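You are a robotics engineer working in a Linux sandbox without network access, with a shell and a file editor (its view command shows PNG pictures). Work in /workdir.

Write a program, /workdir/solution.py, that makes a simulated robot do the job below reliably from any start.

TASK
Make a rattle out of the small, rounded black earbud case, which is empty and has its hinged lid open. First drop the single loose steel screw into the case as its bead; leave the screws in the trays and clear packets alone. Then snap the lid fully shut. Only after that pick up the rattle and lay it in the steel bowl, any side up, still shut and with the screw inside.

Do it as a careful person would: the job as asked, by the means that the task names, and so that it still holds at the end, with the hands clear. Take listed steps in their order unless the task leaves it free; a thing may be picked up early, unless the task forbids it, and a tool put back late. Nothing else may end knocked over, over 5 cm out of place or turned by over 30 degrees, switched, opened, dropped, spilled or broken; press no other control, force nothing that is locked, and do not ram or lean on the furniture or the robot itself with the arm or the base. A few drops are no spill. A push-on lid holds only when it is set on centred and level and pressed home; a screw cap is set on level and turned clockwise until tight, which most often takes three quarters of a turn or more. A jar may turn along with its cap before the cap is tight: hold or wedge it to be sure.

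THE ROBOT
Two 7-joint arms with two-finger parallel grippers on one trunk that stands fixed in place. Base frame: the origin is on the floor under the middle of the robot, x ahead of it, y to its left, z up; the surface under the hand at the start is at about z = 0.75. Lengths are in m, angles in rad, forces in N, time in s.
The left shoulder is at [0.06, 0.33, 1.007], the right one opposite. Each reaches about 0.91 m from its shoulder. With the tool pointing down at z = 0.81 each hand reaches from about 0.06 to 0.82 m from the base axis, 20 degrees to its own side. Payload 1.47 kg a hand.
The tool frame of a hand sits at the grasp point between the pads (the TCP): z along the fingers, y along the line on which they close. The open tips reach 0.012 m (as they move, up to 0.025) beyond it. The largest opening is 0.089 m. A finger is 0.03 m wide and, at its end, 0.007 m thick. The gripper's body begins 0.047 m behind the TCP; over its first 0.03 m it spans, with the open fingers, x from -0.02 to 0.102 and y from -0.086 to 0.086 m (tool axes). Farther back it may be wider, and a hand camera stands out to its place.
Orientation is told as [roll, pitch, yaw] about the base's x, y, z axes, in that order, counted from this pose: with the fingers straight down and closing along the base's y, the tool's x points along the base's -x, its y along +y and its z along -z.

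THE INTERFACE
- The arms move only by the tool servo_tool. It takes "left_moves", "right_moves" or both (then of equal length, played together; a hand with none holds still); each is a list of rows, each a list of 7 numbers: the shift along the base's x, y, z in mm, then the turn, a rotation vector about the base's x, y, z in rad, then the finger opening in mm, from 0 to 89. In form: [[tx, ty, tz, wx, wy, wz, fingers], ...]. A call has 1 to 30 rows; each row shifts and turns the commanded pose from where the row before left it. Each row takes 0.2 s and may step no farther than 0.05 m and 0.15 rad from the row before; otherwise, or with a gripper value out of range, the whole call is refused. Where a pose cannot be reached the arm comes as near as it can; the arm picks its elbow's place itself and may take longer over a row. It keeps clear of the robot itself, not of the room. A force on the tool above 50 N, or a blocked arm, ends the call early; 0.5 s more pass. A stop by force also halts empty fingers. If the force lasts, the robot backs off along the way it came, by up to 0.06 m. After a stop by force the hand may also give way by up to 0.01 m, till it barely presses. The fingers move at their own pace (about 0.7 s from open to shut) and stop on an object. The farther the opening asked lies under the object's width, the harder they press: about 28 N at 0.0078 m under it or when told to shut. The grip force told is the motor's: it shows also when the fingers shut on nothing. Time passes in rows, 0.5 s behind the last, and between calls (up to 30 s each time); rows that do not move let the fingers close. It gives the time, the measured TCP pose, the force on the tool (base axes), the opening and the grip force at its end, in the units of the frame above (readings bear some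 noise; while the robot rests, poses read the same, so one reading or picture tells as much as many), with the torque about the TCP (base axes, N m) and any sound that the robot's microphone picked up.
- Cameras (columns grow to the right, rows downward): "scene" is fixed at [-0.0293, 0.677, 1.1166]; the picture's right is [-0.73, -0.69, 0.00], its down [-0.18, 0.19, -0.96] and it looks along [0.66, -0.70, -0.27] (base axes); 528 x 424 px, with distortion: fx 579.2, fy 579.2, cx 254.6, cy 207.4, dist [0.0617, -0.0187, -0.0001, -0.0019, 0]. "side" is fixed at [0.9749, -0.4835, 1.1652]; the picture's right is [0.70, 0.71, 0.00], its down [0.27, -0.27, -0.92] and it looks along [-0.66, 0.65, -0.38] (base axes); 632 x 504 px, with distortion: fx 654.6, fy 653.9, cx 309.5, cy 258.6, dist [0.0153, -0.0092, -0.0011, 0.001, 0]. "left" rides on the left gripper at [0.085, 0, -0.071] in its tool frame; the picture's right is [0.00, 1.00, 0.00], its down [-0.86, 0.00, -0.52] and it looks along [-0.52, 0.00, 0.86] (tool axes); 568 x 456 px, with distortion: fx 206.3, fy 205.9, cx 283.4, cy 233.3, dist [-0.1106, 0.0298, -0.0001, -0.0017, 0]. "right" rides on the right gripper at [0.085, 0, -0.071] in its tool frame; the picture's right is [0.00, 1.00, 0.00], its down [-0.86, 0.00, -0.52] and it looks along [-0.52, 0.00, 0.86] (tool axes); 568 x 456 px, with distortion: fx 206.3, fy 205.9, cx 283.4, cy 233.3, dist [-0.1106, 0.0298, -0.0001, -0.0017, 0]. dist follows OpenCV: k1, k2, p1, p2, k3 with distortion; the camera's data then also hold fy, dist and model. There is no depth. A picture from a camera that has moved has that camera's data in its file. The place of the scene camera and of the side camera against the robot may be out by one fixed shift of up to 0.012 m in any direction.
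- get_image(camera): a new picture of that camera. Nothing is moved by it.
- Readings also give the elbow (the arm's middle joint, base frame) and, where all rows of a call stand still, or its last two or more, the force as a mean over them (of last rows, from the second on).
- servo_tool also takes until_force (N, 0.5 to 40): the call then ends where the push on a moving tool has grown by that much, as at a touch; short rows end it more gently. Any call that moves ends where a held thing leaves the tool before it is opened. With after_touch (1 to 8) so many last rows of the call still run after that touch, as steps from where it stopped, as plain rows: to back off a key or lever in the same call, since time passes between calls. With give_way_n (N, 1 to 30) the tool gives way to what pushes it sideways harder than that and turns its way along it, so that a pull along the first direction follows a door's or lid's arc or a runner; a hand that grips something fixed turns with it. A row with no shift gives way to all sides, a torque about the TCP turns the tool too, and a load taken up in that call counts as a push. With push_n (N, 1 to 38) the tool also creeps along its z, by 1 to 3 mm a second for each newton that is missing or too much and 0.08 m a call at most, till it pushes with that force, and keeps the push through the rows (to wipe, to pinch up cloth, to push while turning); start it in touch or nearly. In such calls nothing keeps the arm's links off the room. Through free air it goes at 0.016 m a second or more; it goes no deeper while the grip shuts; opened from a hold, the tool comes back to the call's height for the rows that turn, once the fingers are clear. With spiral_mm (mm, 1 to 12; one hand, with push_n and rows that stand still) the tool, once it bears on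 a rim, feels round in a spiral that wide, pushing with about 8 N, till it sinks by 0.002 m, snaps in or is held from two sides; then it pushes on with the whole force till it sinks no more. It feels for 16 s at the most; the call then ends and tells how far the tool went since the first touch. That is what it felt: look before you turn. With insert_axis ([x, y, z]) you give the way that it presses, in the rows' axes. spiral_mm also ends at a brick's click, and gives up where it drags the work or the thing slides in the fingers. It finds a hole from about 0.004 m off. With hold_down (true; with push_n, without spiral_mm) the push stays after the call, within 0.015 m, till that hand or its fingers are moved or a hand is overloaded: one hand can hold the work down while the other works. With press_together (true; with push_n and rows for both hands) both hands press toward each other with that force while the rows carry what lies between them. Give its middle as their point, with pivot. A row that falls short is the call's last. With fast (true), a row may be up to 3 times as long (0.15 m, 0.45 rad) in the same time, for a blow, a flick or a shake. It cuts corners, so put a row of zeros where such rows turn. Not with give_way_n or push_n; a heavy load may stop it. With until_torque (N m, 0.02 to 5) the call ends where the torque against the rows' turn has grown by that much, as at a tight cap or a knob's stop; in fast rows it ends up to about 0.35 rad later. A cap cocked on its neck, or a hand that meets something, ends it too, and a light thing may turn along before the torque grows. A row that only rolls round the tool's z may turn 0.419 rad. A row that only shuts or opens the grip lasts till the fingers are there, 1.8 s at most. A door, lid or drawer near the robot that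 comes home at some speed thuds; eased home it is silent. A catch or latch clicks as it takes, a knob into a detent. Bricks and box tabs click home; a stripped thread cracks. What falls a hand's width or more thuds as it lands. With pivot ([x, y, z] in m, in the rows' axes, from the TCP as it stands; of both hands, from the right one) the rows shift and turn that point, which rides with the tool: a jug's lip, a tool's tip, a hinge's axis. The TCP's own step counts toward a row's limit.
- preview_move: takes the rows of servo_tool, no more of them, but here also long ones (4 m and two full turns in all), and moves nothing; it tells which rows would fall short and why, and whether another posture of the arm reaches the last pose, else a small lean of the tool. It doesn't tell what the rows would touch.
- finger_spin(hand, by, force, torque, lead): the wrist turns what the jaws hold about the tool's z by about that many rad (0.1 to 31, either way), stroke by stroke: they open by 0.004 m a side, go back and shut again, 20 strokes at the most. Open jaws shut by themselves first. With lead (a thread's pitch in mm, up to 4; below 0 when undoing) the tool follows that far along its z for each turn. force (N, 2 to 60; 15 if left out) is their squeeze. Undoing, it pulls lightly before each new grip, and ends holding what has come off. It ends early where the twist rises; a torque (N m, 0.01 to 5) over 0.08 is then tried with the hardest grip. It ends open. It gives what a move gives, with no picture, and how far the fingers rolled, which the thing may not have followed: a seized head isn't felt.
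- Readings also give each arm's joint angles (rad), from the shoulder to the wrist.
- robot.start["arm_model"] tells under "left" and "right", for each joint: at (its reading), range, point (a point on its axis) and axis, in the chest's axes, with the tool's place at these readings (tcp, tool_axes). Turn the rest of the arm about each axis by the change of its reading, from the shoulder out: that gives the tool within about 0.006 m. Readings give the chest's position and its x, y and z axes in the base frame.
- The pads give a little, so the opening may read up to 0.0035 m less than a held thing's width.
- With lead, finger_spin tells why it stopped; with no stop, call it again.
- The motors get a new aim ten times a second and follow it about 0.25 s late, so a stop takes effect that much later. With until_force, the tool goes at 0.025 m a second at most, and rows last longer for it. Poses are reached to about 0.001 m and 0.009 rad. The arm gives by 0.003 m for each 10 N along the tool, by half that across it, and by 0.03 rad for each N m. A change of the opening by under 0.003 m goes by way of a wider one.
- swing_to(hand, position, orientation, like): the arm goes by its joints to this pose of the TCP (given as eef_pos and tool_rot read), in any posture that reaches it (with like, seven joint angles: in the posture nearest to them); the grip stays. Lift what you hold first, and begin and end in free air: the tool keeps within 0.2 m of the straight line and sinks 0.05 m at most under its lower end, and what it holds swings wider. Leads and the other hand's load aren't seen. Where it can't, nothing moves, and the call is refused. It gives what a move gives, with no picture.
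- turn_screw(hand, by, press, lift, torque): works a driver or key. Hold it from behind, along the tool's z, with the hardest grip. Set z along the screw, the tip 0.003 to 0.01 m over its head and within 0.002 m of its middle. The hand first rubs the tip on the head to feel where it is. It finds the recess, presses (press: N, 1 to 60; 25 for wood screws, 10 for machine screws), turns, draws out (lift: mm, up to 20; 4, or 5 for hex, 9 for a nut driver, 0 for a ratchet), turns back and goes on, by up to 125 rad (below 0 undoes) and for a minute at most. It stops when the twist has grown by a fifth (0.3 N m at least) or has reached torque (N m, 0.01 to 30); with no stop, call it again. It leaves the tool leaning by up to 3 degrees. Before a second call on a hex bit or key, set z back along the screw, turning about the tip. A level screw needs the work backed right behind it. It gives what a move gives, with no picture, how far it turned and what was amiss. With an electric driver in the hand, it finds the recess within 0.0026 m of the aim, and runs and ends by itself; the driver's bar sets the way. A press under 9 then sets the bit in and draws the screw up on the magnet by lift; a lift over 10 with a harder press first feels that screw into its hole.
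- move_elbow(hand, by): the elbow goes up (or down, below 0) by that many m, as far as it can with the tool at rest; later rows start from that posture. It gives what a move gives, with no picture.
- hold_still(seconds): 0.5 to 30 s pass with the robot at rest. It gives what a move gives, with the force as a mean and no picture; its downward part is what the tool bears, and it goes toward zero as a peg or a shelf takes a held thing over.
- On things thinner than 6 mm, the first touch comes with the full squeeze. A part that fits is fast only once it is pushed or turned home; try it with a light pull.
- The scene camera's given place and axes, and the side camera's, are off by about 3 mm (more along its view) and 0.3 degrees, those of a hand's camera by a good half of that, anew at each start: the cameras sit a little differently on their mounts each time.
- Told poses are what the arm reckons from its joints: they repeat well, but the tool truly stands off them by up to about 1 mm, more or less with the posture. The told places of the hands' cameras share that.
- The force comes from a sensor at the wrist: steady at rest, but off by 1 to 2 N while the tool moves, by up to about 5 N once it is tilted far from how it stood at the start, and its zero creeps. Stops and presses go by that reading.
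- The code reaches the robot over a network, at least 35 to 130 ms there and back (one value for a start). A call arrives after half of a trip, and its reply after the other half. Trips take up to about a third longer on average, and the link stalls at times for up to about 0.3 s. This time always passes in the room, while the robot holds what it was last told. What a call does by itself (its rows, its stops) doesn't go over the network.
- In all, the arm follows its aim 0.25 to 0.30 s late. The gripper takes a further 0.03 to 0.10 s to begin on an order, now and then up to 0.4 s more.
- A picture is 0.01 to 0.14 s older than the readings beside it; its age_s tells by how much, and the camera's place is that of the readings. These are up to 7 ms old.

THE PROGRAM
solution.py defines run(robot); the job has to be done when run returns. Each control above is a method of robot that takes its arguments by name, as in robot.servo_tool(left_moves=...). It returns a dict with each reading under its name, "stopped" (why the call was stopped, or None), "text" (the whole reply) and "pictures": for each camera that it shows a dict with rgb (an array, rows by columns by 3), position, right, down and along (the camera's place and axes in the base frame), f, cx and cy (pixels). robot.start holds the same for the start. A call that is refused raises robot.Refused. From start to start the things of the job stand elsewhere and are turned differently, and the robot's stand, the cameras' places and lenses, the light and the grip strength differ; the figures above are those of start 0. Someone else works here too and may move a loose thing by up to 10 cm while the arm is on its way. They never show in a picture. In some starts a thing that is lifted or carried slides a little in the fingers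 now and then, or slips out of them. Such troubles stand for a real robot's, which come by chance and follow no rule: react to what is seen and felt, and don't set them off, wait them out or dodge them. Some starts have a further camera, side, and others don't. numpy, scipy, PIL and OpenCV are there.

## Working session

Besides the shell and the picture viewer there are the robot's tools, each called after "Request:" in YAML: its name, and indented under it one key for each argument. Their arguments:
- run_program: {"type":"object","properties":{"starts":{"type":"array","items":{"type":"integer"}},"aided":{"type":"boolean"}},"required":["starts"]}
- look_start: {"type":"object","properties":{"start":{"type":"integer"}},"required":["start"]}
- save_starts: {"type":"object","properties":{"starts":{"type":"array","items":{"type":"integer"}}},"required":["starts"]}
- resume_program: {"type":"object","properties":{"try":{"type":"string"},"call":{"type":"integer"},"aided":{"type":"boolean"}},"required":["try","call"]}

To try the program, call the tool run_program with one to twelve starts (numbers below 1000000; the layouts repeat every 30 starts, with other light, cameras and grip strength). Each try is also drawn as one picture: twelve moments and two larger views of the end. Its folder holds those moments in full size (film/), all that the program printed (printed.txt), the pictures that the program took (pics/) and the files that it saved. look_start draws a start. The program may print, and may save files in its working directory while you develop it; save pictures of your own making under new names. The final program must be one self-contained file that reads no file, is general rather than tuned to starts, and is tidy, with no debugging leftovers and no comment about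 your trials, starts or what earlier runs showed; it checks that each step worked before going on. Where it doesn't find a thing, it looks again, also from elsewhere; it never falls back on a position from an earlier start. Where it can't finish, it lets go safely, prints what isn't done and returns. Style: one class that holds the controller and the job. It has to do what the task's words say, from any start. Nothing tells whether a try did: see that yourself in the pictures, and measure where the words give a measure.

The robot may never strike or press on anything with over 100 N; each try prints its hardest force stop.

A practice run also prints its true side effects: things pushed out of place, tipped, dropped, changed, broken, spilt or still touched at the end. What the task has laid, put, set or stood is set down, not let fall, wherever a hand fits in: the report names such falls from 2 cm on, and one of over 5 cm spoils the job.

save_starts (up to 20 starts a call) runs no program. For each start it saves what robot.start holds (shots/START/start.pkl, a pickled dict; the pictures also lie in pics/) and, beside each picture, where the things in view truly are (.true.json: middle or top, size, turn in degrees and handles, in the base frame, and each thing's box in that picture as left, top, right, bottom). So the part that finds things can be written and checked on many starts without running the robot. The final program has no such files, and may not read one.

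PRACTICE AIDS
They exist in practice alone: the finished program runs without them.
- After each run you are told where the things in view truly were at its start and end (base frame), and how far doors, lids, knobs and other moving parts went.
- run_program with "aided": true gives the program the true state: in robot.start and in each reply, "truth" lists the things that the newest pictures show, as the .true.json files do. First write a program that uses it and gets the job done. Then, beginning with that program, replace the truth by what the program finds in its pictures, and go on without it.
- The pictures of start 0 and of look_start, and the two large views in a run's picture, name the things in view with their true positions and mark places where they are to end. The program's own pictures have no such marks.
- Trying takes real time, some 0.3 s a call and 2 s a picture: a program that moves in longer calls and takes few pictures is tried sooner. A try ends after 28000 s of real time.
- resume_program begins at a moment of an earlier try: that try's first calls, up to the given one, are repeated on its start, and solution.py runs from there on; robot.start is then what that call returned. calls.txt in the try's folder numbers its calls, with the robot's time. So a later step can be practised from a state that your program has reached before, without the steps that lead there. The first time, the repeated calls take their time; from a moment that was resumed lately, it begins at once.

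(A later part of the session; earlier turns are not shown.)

Request:
run_program:
  starts: [7020,7051,7082,7113,7144,7175,7206,7237,7268,7299]

```text
start 7020: the program ran to its end; ended at 127 s after 74 calls; force stops 0; side effects: none; picture: runs/037_start7020/film.png
truly, at the start (base frame, m): screw middle [0.532, 0.034, 0.752], turned 43.0 degrees; earbud case middle [0.599, -0.117, 0.76], turned -42.0 degrees; earbud case lid middle [0.62, -0.094, 0.789], turned to 100.0 degrees (shut 0.0, open 100.0); steel bowl middle [0.59, 0.33, 0.773], turned 149.0 degrees; black phone middle [0.699, -0.149, 0.759], turned -71.0 degrees; green bottle cap middle [0.691, -0.038, 0.762], turned -90.0 degrees; blanking plate middle [0.654, 0.024, 0.768], turned 180.0 degrees; fennel sachet middle [0.705, -0.039, 0.754], its own corners [[0.664, -0.004, 0.754], [0.664, -0.074, 0.754], [0.745, -0.074, 0.754], [0.745, -0.004, 0.754]], 100% lying open; blanking plate middle [0.706, 0.0, 0.765], turned -180.0 degrees; jute sacking middle [0.724, -0.344, 0.76], its own corners [[0.522, -0.115, 0.753], [0.619, -0.646, 0.752], [0.949, -0.586, 0.754], [0.846, -0.077, 0.754]], 70% lying open
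truly, at the end (base frame, m): screw middle [0.591, 0.319, 0.765], turned -164.0 degrees; earbud case middle [0.59, 0.33, 0.764], turned 78.0 degrees; earbud case lid middle [0.591, 0.33, 0.778], turned to -0.0 degrees (shut 0.0, open 100.0); steel bowl middle [0.59, 0.33, 0.773], turned 149.0 degrees; jute sacking middle [0.723, -0.344, 0.76], its own corners [[0.52, -0.113, 0.753], [0.619, -0.646, 0.752], [0.949, -0.586, 0.754], [0.846, -0.077, 0.754]], 70% lying open; green card scrap middle [0.71, 0.534, 0.753], its own corners [[0.681, 0.55, 0.753], [0.716, 0.501, 0.753], [0.739, 0.518, 0.752], [0.704, 0.566, 0.754]], 100% lying open; clear wrapper middle [0.734, 0.425, 0.754], its own corners [[0.763, 0.368, 0.752], [0.78, 0.467, 0.752], [0.71, 0.483, 0.755], [0.685, 0.386, 0.752]], 98% lying open
truly, parts that move: earbud case lid turns from 0 (shut) to 100 (open) degrees: 100 at the start, -0 to 100 on the way, -0 at the end; piano switch rocker turns from 0 (shut) to 10 (open) degrees: 0 at the start, 0 to 0 on the way, 0 at the end
The rattle lies shut in the bowl.

start 7051: the program ran to its end; ended at 121 s after 70 calls; force stops 0; side effects: none; picture: runs/037_start7051/film.png
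truly, at the start (base frame, m): screw middle [0.35, 0.04, 0.752], turned -75.0 degrees; earbud case middle [0.499, -0.067, 0.76], turned -42.0 degrees; earbud case lid middle [0.52, -0.044, 0.789], turned to 100.0 degrees (shut 0.0, open 100.0); steel bowl middle [0.392, 0.191, 0.773], turned 43.0 degrees; blanking plate middle [0.554, 0.074, 0.768], turned 180.0 degrees; blanking plate middle [0.618, 0.085, 0.782], turned -97.0 degrees; blanking plate middle [0.603, 0.077, 0.766], turned 37.0 degrees; blanking plate middle [0.606, 0.05, 0.765], turned -180.0 degrees; green bottle cap middle [0.591, 0.012, 0.762], turned -90.0 degrees; blanking plate middle [0.642, 0.089, 0.764], turned -97.0 degrees; fennel sachet middle [0.605, 0.011, 0.754], its own corners [[0.564, 0.046, 0.754], [0.564, -0.024, 0.754], [0.645, -0.024, 0.754], [0.645, 0.046, 0.754]], 100% lying open; blanking plate middle [0.676, 0.061, 0.774], turned 152.0 degrees; black phone middle [0.599, -0.099, 0.759], turned -71.0 degrees; socket insert middle [0.671, 0.072, 0.76], turned 7.0 degrees; jute sacking middle [0.624, -0.294, 0.76], its own corners [[0.422, -0.065, 0.753], [0.519, -0.596, 0.752], [0.849, -0.536, 0.754], [0.746, -0.027, 0.754]], 70% lying open; piano switch rocker middle [0.729, 0.273, 0.771], turned to 0.0 degrees (shut 0.0, open 10.0)
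truly, at the end (base frame, m): screw middle [0.395, 0.181, 0.765], turned 13.0 degrees; earbud case middle [0.393, 0.19, 0.764], turned 104.0 degrees; earbud case lid middle [0.394, 0.19, 0.778], turned to -0.0 degrees (shut 0.0, open 100.0); steel bowl middle [0.392, 0.191, 0.773], turned 43.0 degrees; clear wrapper middle [0.634, 0.475, 0.754], its own corners [[0.663, 0.418, 0.752], [0.68, 0.517, 0.752], [0.61, 0.533, 0.755], [0.585, 0.436, 0.752]], 98% lying open; jute sacking middle [0.623, -0.294, 0.76], its own corners [[0.42, -0.062, 0.753], [0.519, -0.596, 0.752], [0.849, -0.536, 0.754], [0.746, -0.027, 0.754]], 70% lying open; green card scrap middle [0.61, 0.584, 0.753], its own corners [[0.581, 0.6, 0.753], [0.616, 0.551, 0.753], [0.639, 0.568, 0.752], [0.604, 0.616, 0.754]], 100% lying open; packed screw middle [0.712, 0.324, 0.755], turned -76.0 degrees; wrapped screw packet middle [0.716, 0.324, 0.757], its own corners [[0.734, 0.308, 0.757], [0.725, 0.346, 0.756], [0.697, 0.339, 0.757], [0.707, 0.302, 0.757]], 100% lying open; packed screw middle [0.72, 0.323, 0.755], turned 112.0 degrees
truly, parts that move: earbud case lid turns from 0 (shut) to 100 (open) degrees: 100 at the start, -0 to 100 on the way, -0 at the end; piano switch rocker turns from 0 (shut) to 10 (open) degrees: 0 at the start, 0 to 0 on the way, 0 at the end
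The rattle lies shut in the bowl.

start 7082: the program ran to its end; ended at 136 s after 76 calls; force stops 0; side effects: none; picture: runs/037_start7082/film.png
truly, at the start (base frame, m): screw middle [0.379, 0.029, 0.752], turned 18.0 degrees; earbud case middle [0.549, -0.117, 0.76], turned -42.0 degrees; earbud case lid middle [0.57, -0.094, 0.789], turned to 100.0 degrees (shut 0.0, open 100.0); steel bowl middle [0.482, 0.218, 0.773], turned -146.0 degrees; blanking plate middle [0.604, 0.024, 0.768], turned 180.0 degrees; black phone middle [0.649, -0.149, 0.759], turned -71.0 degrees; blanking plate middle [0.668, 0.035, 0.782], turned -97.0 degrees; blanking plate middle [0.653, 0.027, 0.766], turned 37.0 degrees; jute sacking middle [0.674, -0.344, 0.76], its own corners [[0.472, -0.115, 0.753], [0.569, -0.646, 0.752], [0.899, -0.586, 0.754], [0.796, -0.077, 0.754]], 70% lying open; blanking plate middle [0.656, 0.0, 0.765], turned -180.0 degrees; green bottle cap middle [0.641, -0.038, 0.762], turned -90.0 degrees; blanking plate middle [0.692, 0.039, 0.764], turned -97.0 degrees; fennel sachet middle [0.655, -0.039, 0.754], its own corners [[0.614, -0.004, 0.754], [0.614, -0.074, 0.754], [0.695, -0.074, 0.754], [0.695, -0.004, 0.754]], 100% lying open; blanking plate middle [0.726, 0.011, 0.774], turned 152.0 degrees; socket insert middle [0.721, 0.022, 0.76], turned 7.0 degrees; small oil bottle middle [0.753, -0.104, 0.765], turned 111.0 degrees
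truly, at the end (base frame, m): screw middle [0.483, 0.207, 0.765], turned 0.0 degrees; earbud case middle [0.482, 0.217, 0.764], turned 94.0 degrees; earbud case lid middle [0.483, 0.217, 0.778], turned to 0.0 degrees (shut 0.0, open 100.0); steel bowl middle [0.482, 0.218, 0.773], turned -146.0 degrees; jute sacking middle [0.673, -0.344, 0.76], its own corners [[0.47, -0.113, 0.753], [0.569, -0.646, 0.752], [0.899, -0.586, 0.754], [0.796, -0.077, 0.754]], 70% lying open
truly, parts that move: earbud case lid turns from 0 (shut) to 100 (open) degrees: 100 at the start, -0 to 100 on the way, 0 at the end; piano switch rocker turns from 0 (shut) to 10 (open) degrees: 0 at the start, 0 to 0 on the way, 0 at the end
The rattle lies shut in the bowl.

start 7113: the program ran to its end; ended at 133 s after 70 calls; force stops 0; side effects: none; picture: runs/037_start7113/film.png
truly, at the start (base frame, m): screw middle [0.58, 0.004, 0.752], turned 98.0 degrees; earbud case middle [0.549, -0.067, 0.76], turned -42.0 degrees; earbud case lid middle [0.57, -0.044, 0.789], turned to 100.0 degrees (shut 0.0, open 100.0); steel bowl middle [0.439, 0.16, 0.773], turned -106.0 degrees; blanking plate middle [0.604, 0.074, 0.768], turned 180.0 degrees; black phone middle [0.649, -0.099, 0.759], turned -71.0 degrees; jute sacking middle [0.674, -0.294, 0.76], its own corners [[0.472, -0.065, 0.753], [0.569, -0.596, 0.752], [0.899, -0.536, 0.754], [0.796, -0.027, 0.754]], 70% lying open; blanking plate middle [0.668, 0.085, 0.782], turned -97.0 degrees; blanking plate middle [0.653, 0.077, 0.766], turned 37.0 degrees; green bottle cap middle [0.641, 0.012, 0.762], turned -90.0 degrees; blanking plate middle [0.656, 0.05, 0.765], turned -180.0 degrees; fennel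 sachet middle [0.655, 0.011, 0.754], its own corners [[0.614, 0.046, 0.754], [0.614, -0.024, 0.754], [0.695, -0.024, 0.754], [0.695, 0.046, 0.754]], 100% lying open; blanking plate middle [0.692, 0.089, 0.764], turned -97.0 degrees
truly, at the end (base frame, m): screw middle [0.447, 0.15, 0.765], turned -153.0 degrees; earbud case middle [0.439, 0.158, 0.764], turned 116.0 degrees; earbud case lid middle [0.439, 0.159, 0.778], turned to -0.0 degrees (shut 0.0, open 100.0); steel bowl middle [0.439, 0.16, 0.773], turned -106.0 degrees; clear wrapper middle [0.684, 0.475, 0.754], its own corners [[0.713, 0.418, 0.752], [0.73, 0.517, 0.752], [0.66, 0.533, 0.755], [0.635, 0.436, 0.752]], 98% lying open; jute sacking middle [0.673, -0.294, 0.76], its own corners [[0.47, -0.062, 0.753], [0.569, -0.596, 0.752], [0.899, -0.536, 0.754], [0.796, -0.027, 0.754]], 70% lying open; green card scrap middle [0.66, 0.584, 0.753], its own corners [[0.631, 0.6, 0.753], [0.666, 0.551, 0.753], [0.689, 0.568, 0.752], [0.654, 0.616, 0.754]], 100% lying open
truly, parts that move: earbud case lid turns from 0 (shut) to 100 (open) degrees: 100 at the start, -0 to 100 on the way, -0 at the end; piano switch rocker turns from 0 (shut) to 10 (open) degrees: 0 at the start, 0 to 0 on the way, 0 at the end
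The rattle lies shut in the bowl.

start 7144: the program ran to its end; ended at 122 s after 70 calls; force stops 0; side effects: none; picture: runs/037_start7144/film.png
truly, at the start (base frame, m): screw middle [0.442, 0.001, 0.752], turned -125.0 degrees; earbud case middle [0.549, -0.117, 0.76], turned -42.0 degrees; earbud case lid middle [0.57, -0.094, 0.789], turned to 100.0 degrees (shut 0.0, open 100.0); steel bowl middle [0.431, 0.157, 0.773], turned 179.0 degrees; blanking plate middle [0.604, 0.024, 0.768], turned 180.0 degrees; blanking plate middle [0.668, 0.035, 0.782], turned -97.0 degrees; blanking plate middle [0.653, 0.027, 0.766], turned 37.0 degrees; blanking plate middle [0.656, 0.0, 0.765], turned -180.0 degrees; green bottle cap middle [0.641, -0.038, 0.762], turned -90.0 degrees; blanking plate middle [0.692, 0.039, 0.764], turned -97.0 degrees; black phone middle [0.649, -0.149, 0.759], turned -71.0 degrees; fennel sachet middle [0.655, -0.039, 0.754], its own corners [[0.614, -0.004, 0.754], [0.614, -0.074, 0.754], [0.695, -0.074, 0.754], [0.695, -0.004, 0.754]], 100% lying open; blanking plate middle [0.726, 0.011, 0.774], turned 152.0 degrees; socket insert middle [0.721, 0.022, 0.76], turned 7.0 degrees; jute sacking middle [0.674, -0.344, 0.76], its own corners [[0.472, -0.115, 0.753], [0.569, -0.646, 0.752], [0.899, -0.586, 0.754], [0.796, -0.077, 0.754]], 70% lying open; piano switch rocker middle [0.779, 0.223, 0.771], turned to 0.0 degrees (shut 0.0, open 10.0)
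truly, at the end (base frame, m): screw middle [0.43, 0.147, 0.765], turned 10.0 degrees; earbud case middle [0.43, 0.156, 0.764], turned 100.0 degrees; earbud case lid middle [0.431, 0.157, 0.778], turned to -0.0 degrees (shut 0.0, open 100.0); steel bowl middle [0.431, 0.157, 0.773], turned 179.0 degrees; jute sacking middle [0.673, -0.344, 0.76], its own corners [[0.471, -0.112, 0.753], [0.569, -0.646, 0.752], [0.899, -0.586, 0.754], [0.796, -0.077, 0.754]], 70% lying open; green card scrap middle [0.66, 0.534, 0.753], its own corners [[0.631, 0.55, 0.753], [0.666, 0.501, 0.753], [0.689, 0.518, 0.752], [0.654, 0.566, 0.754]], 100% lying open; clear wrapper middle [0.684, 0.425, 0.754], its own corners [[0.713, 0.368, 0.752], [0.73, 0.467, 0.752], [0.66, 0.483, 0.755], [0.635, 0.386, 0.752]], 98% lying open
truly, parts that move: earbud case lid turns from 0 (shut) to 100 (open) degrees: 100 at the start, -0 to 100 on the way, -0 at the end; piano switch rocker turns from 0 (shut) to 10 (open) degrees: 0 at the start, 0 to 0 on the way, 0 at the end
The rattle lies shut in the bowl.

start 7175: the program ran to its end; ended at 124 s after 70 calls; force stops 0; side effects: none; picture: runs/037_start7175/film.png
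truly, at the start (base frame, m): screw middle [0.35, 0.082, 0.752], turned -8.0 degrees; earbud case middle [0.499, -0.167, 0.76], turned -42.0 degrees; earbud case lid middle [0.52, -0.144, 0.789], turned to 100.0 degrees (shut 0.0, open 100.0); steel bowl middle [0.445, 0.21, 0.773], turned -86.0 degrees; blanking plate middle [0.554, -0.026, 0.768], turned 180.0 degrees; blanking plate middle [0.618, -0.015, 0.782], turned -97.0 degrees; blanking plate middle [0.603, -0.023, 0.766], turned 37.0 degrees; blanking plate middle [0.606, -0.05, 0.765], turned -180.0 degrees; blanking plate middle [0.642, -0.011, 0.764], turned -97.0 degrees; green bottle cap middle [0.591, -0.088, 0.762], turned -90.0 degrees; black phone middle [0.599, -0.199, 0.759], turned -71.0 degrees; fennel sachet middle [0.605, -0.089, 0.754], its own corners [[0.564, -0.054, 0.754], [0.564, -0.124, 0.754], [0.645, -0.124, 0.754], [0.645, -0.054, 0.754]], 100% lying open; blanking plate middle [0.676, -0.039, 0.774], turned 152.0 degrees; socket insert middle [0.671, -0.028, 0.76], turned 7.0 degrees; piano switch rocker middle [0.729, 0.173, 0.771], turned to 0.0 degrees (shut 0.0, open 10.0); wrapped piano switch middle [0.729, 0.173, 0.761], turned 105.0 degrees
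truly, at the end (base frame, m): screw middle [0.442, 0.198, 0.765], turned -8.0 degrees; earbud case middle [0.445, 0.21, 0.764], turned 84.0 degrees; earbud case lid middle [0.446, 0.21, 0.778], turned to -0.0 degrees (shut 0.0, open 100.0); steel bowl middle [0.445, 0.21, 0.773], turned -86.0 degrees; green card scrap middle [0.61, 0.484, 0.753], its own corners [[0.581, 0.5, 0.753], [0.616, 0.451, 0.753], [0.639, 0.468, 0.752], [0.604, 0.516, 0.754]], 100% lying open; jute sacking middle [0.623, -0.394, 0.76], its own corners [[0.421, -0.162, 0.753], [0.519, -0.696, 0.752], [0.849, -0.636, 0.754], [0.746, -0.127, 0.754]], 70% lying open; clear wrapper middle [0.634, 0.375, 0.754], its own corners [[0.663, 0.318, 0.752], [0.68, 0.417, 0.752], [0.61, 0.433, 0.755], [0.585, 0.336, 0.752]], 98% lying open; black phone middle [0.6, -0.2, 0.759], turned -70.0 degrees; clear wrapper middle [0.698, 0.561, 0.755], its own corners [[0.652, 0.536, 0.752], [0.726, 0.518, 0.764], [0.745, 0.582, 0.752], [0.667, 0.605, 0.754]], 95% lying open
truly, parts that move: earbud case lid turns from 0 (shut) to 100 (open) degrees: 100 at the start, -0 to 100 on the way, -0 at the end; piano switch rocker turns from 0 (shut) to 10 (open) degrees: 0 at the start, 0 to 0 on the way, 0 at the end
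The rattle lies shut in the bowl.

start 7206: the program ran to its end; ended at 120 s after 74 calls; force stops 0; side effects: none; picture: runs/037_start7206/film.png
truly, at the start (base frame, m): screw middle [0.394, -0.306, 0.752], turned 65.0 degrees; earbud case middle [0.549, -0.167, 0.76], turned -42.0 degrees; earbud case lid middle [0.57, -0.144, 0.789], turned to 100.0 degrees (shut 0.0, open 100.0); steel bowl middle [0.554, 0.101, 0.773], turned -26.0 degrees; blanking plate middle [0.604, -0.026, 0.768], turned 180.0 degrees; blanking plate middle [0.668, -0.015, 0.782], turned -97.0 degrees; blanking plate middle [0.653, -0.023, 0.766], turned 37.0 degrees; blanking plate middle [0.656, -0.05, 0.765], turned -180.0 degrees; green bottle cap middle [0.641, -0.088, 0.762], turned -90.0 degrees; blanking plate middle [0.692, -0.011, 0.764], turned -97.0 degrees; fennel sachet middle [0.655, -0.089, 0.754], its own corners [[0.614, -0.054, 0.754], [0.614, -0.124, 0.754], [0.695, -0.124, 0.754], [0.695, -0.054, 0.754]], 100% lying open; blanking plate middle [0.726, -0.039, 0.774], turned 152.0 degrees; socket insert middle [0.721, -0.028, 0.76], turned 7.0 degrees; jute sacking middle [0.674, -0.394, 0.76], its own corners [[0.472, -0.165, 0.753], [0.568, -0.696, 0.752], [0.899, -0.636, 0.754], [0.796, -0.127, 0.754]], 70% lying open; black phone middle [0.649, -0.199, 0.759], turned -71.0 degrees; piano switch rocker middle [0.779, 0.173, 0.771], turned to 0.0 degrees (shut 0.0, open 10.0)
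truly, at the end (base frame, m): screw middle [0.515, 0.165, 0.765], turned 166.0 degrees; earbud case middle [0.514, 0.176, 0.764], turned 77.0 degrees; earbud case lid middle [0.515, 0.176, 0.779], turned to 0.0 degrees (shut 0.0, open 100.0); steel bowl middle [0.514, 0.174, 0.773], turned -24.0 degrees; green card scrap middle [0.66, 0.484, 0.753], its own corners [[0.631, 0.5, 0.753], [0.666, 0.451, 0.753], [0.689, 0.468, 0.752], [0.654, 0.516, 0.754]], 100% lying open; jute sacking middle [0.673, -0.394, 0.76], its own corners [[0.471, -0.162, 0.753], [0.569, -0.696, 0.752], [0.899, -0.636, 0.754], [0.796, -0.127, 0.754]], 70% lying open; clear wrapper middle [0.684, 0.375, 0.754], its own corners [[0.713, 0.318, 0.752], [0.73, 0.417, 0.752], [0.66, 0.433, 0.755], [0.635, 0.336, 0.752]], 98% lying open; black phone middle [0.65, -0.2, 0.759], turned -70.0 degrees
truly, parts that move: earbud case lid turns from 0 (shut) to 100 (open) degrees: 100 at the start, -0 to 100 on the way, 0 at the end; piano switch rocker turns from 0 (shut) to 10 (open) degrees: 0 at the start, 0 to 0 on the way, 0 at the end
The rattle lies shut in the bowl.

start 7237: the program ran to its end; ended at 135 s after 74 calls; force stops 0; side effects: none; picture: runs/037_start7237/film.png
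truly, at the start (base frame, m): screw middle [0.465, 0.048, 0.752], turned 177.0 degrees; earbud case middle [0.499, -0.117, 0.76], turned -42.0 degrees; earbud case lid middle [0.52, -0.094, 0.789], turned to 100.0 degrees (shut 0.0, open 100.0); steel bowl middle [0.501, 0.288, 0.773], turned 126.0 degrees; blanking plate middle [0.554, 0.024, 0.768], turned 180.0 degrees; blanking plate middle [0.618, 0.035, 0.782], turned -97.0 degrees; blanking plate middle [0.603, 0.027, 0.766], turned 37.0 degrees; blanking plate middle [0.606, 0.0, 0.765], turned -180.0 degrees; blanking plate middle [0.642, 0.039, 0.764], turned -97.0 degrees; green bottle cap middle [0.591, -0.038, 0.762], turned -90.0 degrees; fennel sachet middle [0.605, -0.039, 0.754], its own corners [[0.564, -0.004, 0.754], [0.564, -0.074, 0.754], [0.645, -0.074, 0.754], [0.645, -0.004, 0.754]], 100% lying open; blanking plate middle [0.676, 0.011, 0.774], turned 152.0 degrees; socket insert middle [0.671, 0.022, 0.76], turned 7.0 degrees; black phone middle [0.599, -0.149, 0.759], turned -71.0 degrees; piano switch rocker middle [0.729, 0.223, 0.771], turned to 0.0 degrees (shut 0.0, open 10.0); wrapped piano switch middle [0.729, 0.223, 0.761], turned 105.0 degrees
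truly, at the end (base frame, m): screw middle [0.501, 0.276, 0.765], turned 160.0 degrees; earbud case middle [0.501, 0.287, 0.764], turned 71.0 degrees; earbud case lid middle [0.502, 0.286, 0.778], turned to -0.0 degrees (shut 0.0, open 100.0); steel bowl middle [0.501, 0.288, 0.773], turned 126.0 degrees; jute sacking middle [0.623, -0.344, 0.76], its own corners [[0.42, -0.113, 0.753], [0.519, -0.646, 0.752], [0.849, -0.586, 0.754], [0.746, -0.077, 0.754]], 70% lying open; clear wrapper middle [0.634, 0.425, 0.754], its own corners [[0.663, 0.368, 0.752], [0.68, 0.467, 0.752], [0.61, 0.483, 0.755], [0.585, 0.386, 0.752]], 98% lying open; black phone middle [0.6, -0.15, 0.759], turned -70.0 degrees
truly, parts that move: earbud case lid turns from 0 (shut) to 100 (open) degrees: 100 at the start, -0 to 100 on the way, -0 at the end; piano switch rocker turns from 0 (shut) to 10 (open) degrees: 0 at the start, 0 to 0 on the way, 0 at the end
The rattle lies shut in the bowl.

start 7268: the program ran to its end; ended at 124 s after 70 calls; force stops 0; side effects: none; picture: runs/037_start7268/film.png
truly, at the start (base frame, m): screw middle [0.418, -0.042, 0.752], turned 180.0 degrees; earbud case middle [0.499, -0.166, 0.76], turned -42.0 degrees; earbud case lid middle [0.52, -0.144, 0.789], turned to 100.0 degrees (shut 0.0, open 100.0); steel bowl middle [0.453, 0.189, 0.773], turned 140.0 degrees; jute sacking middle [0.624, -0.394, 0.76], its own corners [[0.422, -0.165, 0.753], [0.519, -0.696, 0.752], [0.849, -0.636, 0.754], [0.746, -0.126, 0.754]], 70% lying open; black phone middle [0.599, -0.199, 0.759], turned -71.0 degrees; small oil bottle middle [0.703, -0.153, 0.765], turned 111.0 degrees; oil bottle cap middle [0.724, -0.145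, 0.766], turned 111.0 degrees; green bottle cap middle [0.591, -0.088, 0.762], turned -90.0 degrees; fennel sachet middle [0.605, -0.089, 0.754], its own corners [[0.564, -0.054, 0.754], [0.564, -0.124, 0.754], [0.645, -0.124, 0.754], [0.645, -0.054, 0.754]], 100% lying open; blanking plate middle [0.554, -0.026, 0.768], turned 180.0 degrees; pink string middle [0.722, -0.109, 0.754]; blanking plate middle [0.606, -0.05, 0.765], turned -180.0 degrees; blanking plate middle [0.618, -0.015, 0.782], turned -97.0 degrees; blanking plate middle [0.603, -0.023, 0.766], turned 37.0 degrees; blanking plate middle [0.676, -0.039, 0.774], turned 152.0 degrees
truly, at the end (base frame, m): screw middle [0.455, 0.178, 0.765], turned 168.0 degrees; earbud case middle [0.453, 0.189, 0.764], turned 79.0 degrees; earbud case lid middle [0.454, 0.188, 0.778], turned to -0.0 degrees (shut 0.0, open 100.0); steel bowl middle [0.453, 0.189, 0.773], turned 140.0 degrees; green card scrap middle [0.61, 0.484, 0.753], its own corners [[0.581, 0.5, 0.753], [0.616, 0.452, 0.753], [0.639, 0.468, 0.752], [0.604, 0.516, 0.754]], 100% lying open; jute sacking middle [0.624, -0.394, 0.76], its own corners [[0.421, -0.163, 0.753], [0.519, -0.696, 0.752], [0.849, -0.636, 0.754], [0.746, -0.126, 0.754]], 70% lying open; clear wrapper middle [0.634, 0.375, 0.754], its own corners [[0.663, 0.318, 0.752], [0.68, 0.417, 0.752], [0.61, 0.433, 0.755], [0.585, 0.337, 0.752]], 98% lying open; black phone middle [0.6, -0.2, 0.759], turned -70.0 degrees; clear wrapper middle [0.698, 0.561, 0.755], its own corners [[0.652, 0.536, 0.752], [0.726, 0.518, 0.764], [0.745, 0.582, 0.752], [0.667, 0.605, 0.754]], 95% lying open
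truly, parts that move: earbud case lid turns from 0 (shut) to 100 (open) degrees: 100 at the start, -0 to 100 on the way, -0 at the end; piano switch rocker turns from 0 (shut) to 10 (open) degrees: 0 at the start, 0 to 0 on the way, 0 at the end
The rattle lies shut in the bowl.

start 7299: the program ran to its end; ended at 126 s after 75 calls; force stops 0; side effects: none; picture: runs/037_start7299/film.png
truly, at the start (base frame, m): screw middle [0.441, -0.189, 0.752], turned -10.0 degrees; earbud case middle [0.549, -0.117, 0.76], turned -42.0 degrees; earbud case lid middle [0.57, -0.094, 0.789], turned to 100.0 degrees (shut 0.0, open 100.0); steel bowl middle [0.552, 0.264, 0.773], turned -71.0 degrees; blanking plate middle [0.604, 0.024, 0.768], turned 180.0 degrees; blanking plate middle [0.668, 0.035, 0.782], turned -97.0 degrees; blanking plate middle [0.653, 0.027, 0.766], turned 37.0 degrees; blanking plate middle [0.656, 0.0, 0.765], turned -180.0 degrees; green bottle cap middle [0.641, -0.038, 0.762], turned -90.0 degrees; blanking plate middle [0.692, 0.039, 0.764], turned -97.0 degrees; fennel sachet middle [0.655, -0.039, 0.754], its own corners [[0.614, -0.004, 0.754], [0.614, -0.074, 0.754], [0.695, -0.074, 0.754], [0.695, -0.004, 0.754]], 100% lying open; blanking plate middle [0.726, 0.011, 0.774], turned 152.0 degrees; socket insert middle [0.721, 0.022, 0.76], turned 7.0 degrees; black phone middle [0.649, -0.149, 0.759], turned -71.0 degrees; small oil bottle middle [0.753, -0.104, 0.765], turned 111.0 degrees; piano switch rocker middle [0.779, 0.223, 0.771], turned to 0.0 degrees (shut 0.0, open 10.0)
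truly, at the end (base frame, m): screw middle [0.546, 0.256, 0.765], turned -24.0 degrees; earbud case middle [0.553, 0.266, 0.764], turned 71.0 degrees; earbud case lid middle [0.553, 0.266, 0.779], turned to 0.1 degrees (shut 0.0, open 100.0); steel bowl middle [0.552, 0.264, 0.773], turned -71.0 degrees; jute sacking middle [0.673, -0.344, 0.76], its own corners [[0.47, -0.112, 0.753], [0.569, -0.646, 0.752], [0.899, -0.586, 0.754], [0.796, -0.077, 0.754]], 70% lying open; green card scrap middle [0.66, 0.534, 0.753], its own corners [[0.631, 0.55, 0.753], [0.666, 0.501, 0.753], [0.689, 0.518, 0.752], [0.654, 0.566, 0.754]], 100% lying open; clear wrapper middle [0.684, 0.425, 0.754], its own corners [[0.713, 0.368, 0.752], [0.73, 0.467, 0.752], [0.66, 0.483, 0.755], [0.635, 0.386, 0.752]], 98% lying open
truly, parts that move: earbud case lid turns from 0 (shut) to 100 (open) degrees: 100 at the start, -0 to 100 on the way, 0.1 at the end; piano switch rocker turns from 0 (shut) to 10 (open) degrees: 0 at the start, 0 to 0 on the way, 0 at the end
The rattle lies shut in the bowl.
```

```bash
cd /workdir && cmp final.py solution.py && echo same && wc -l solution.py && ls && ls -d tries/* 2>/dev/null | tail -15
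```

```text
same
781 solution.py
__pycache__
dev
final.py
pics
runs
shots
solution.py
start0
truth.py
```

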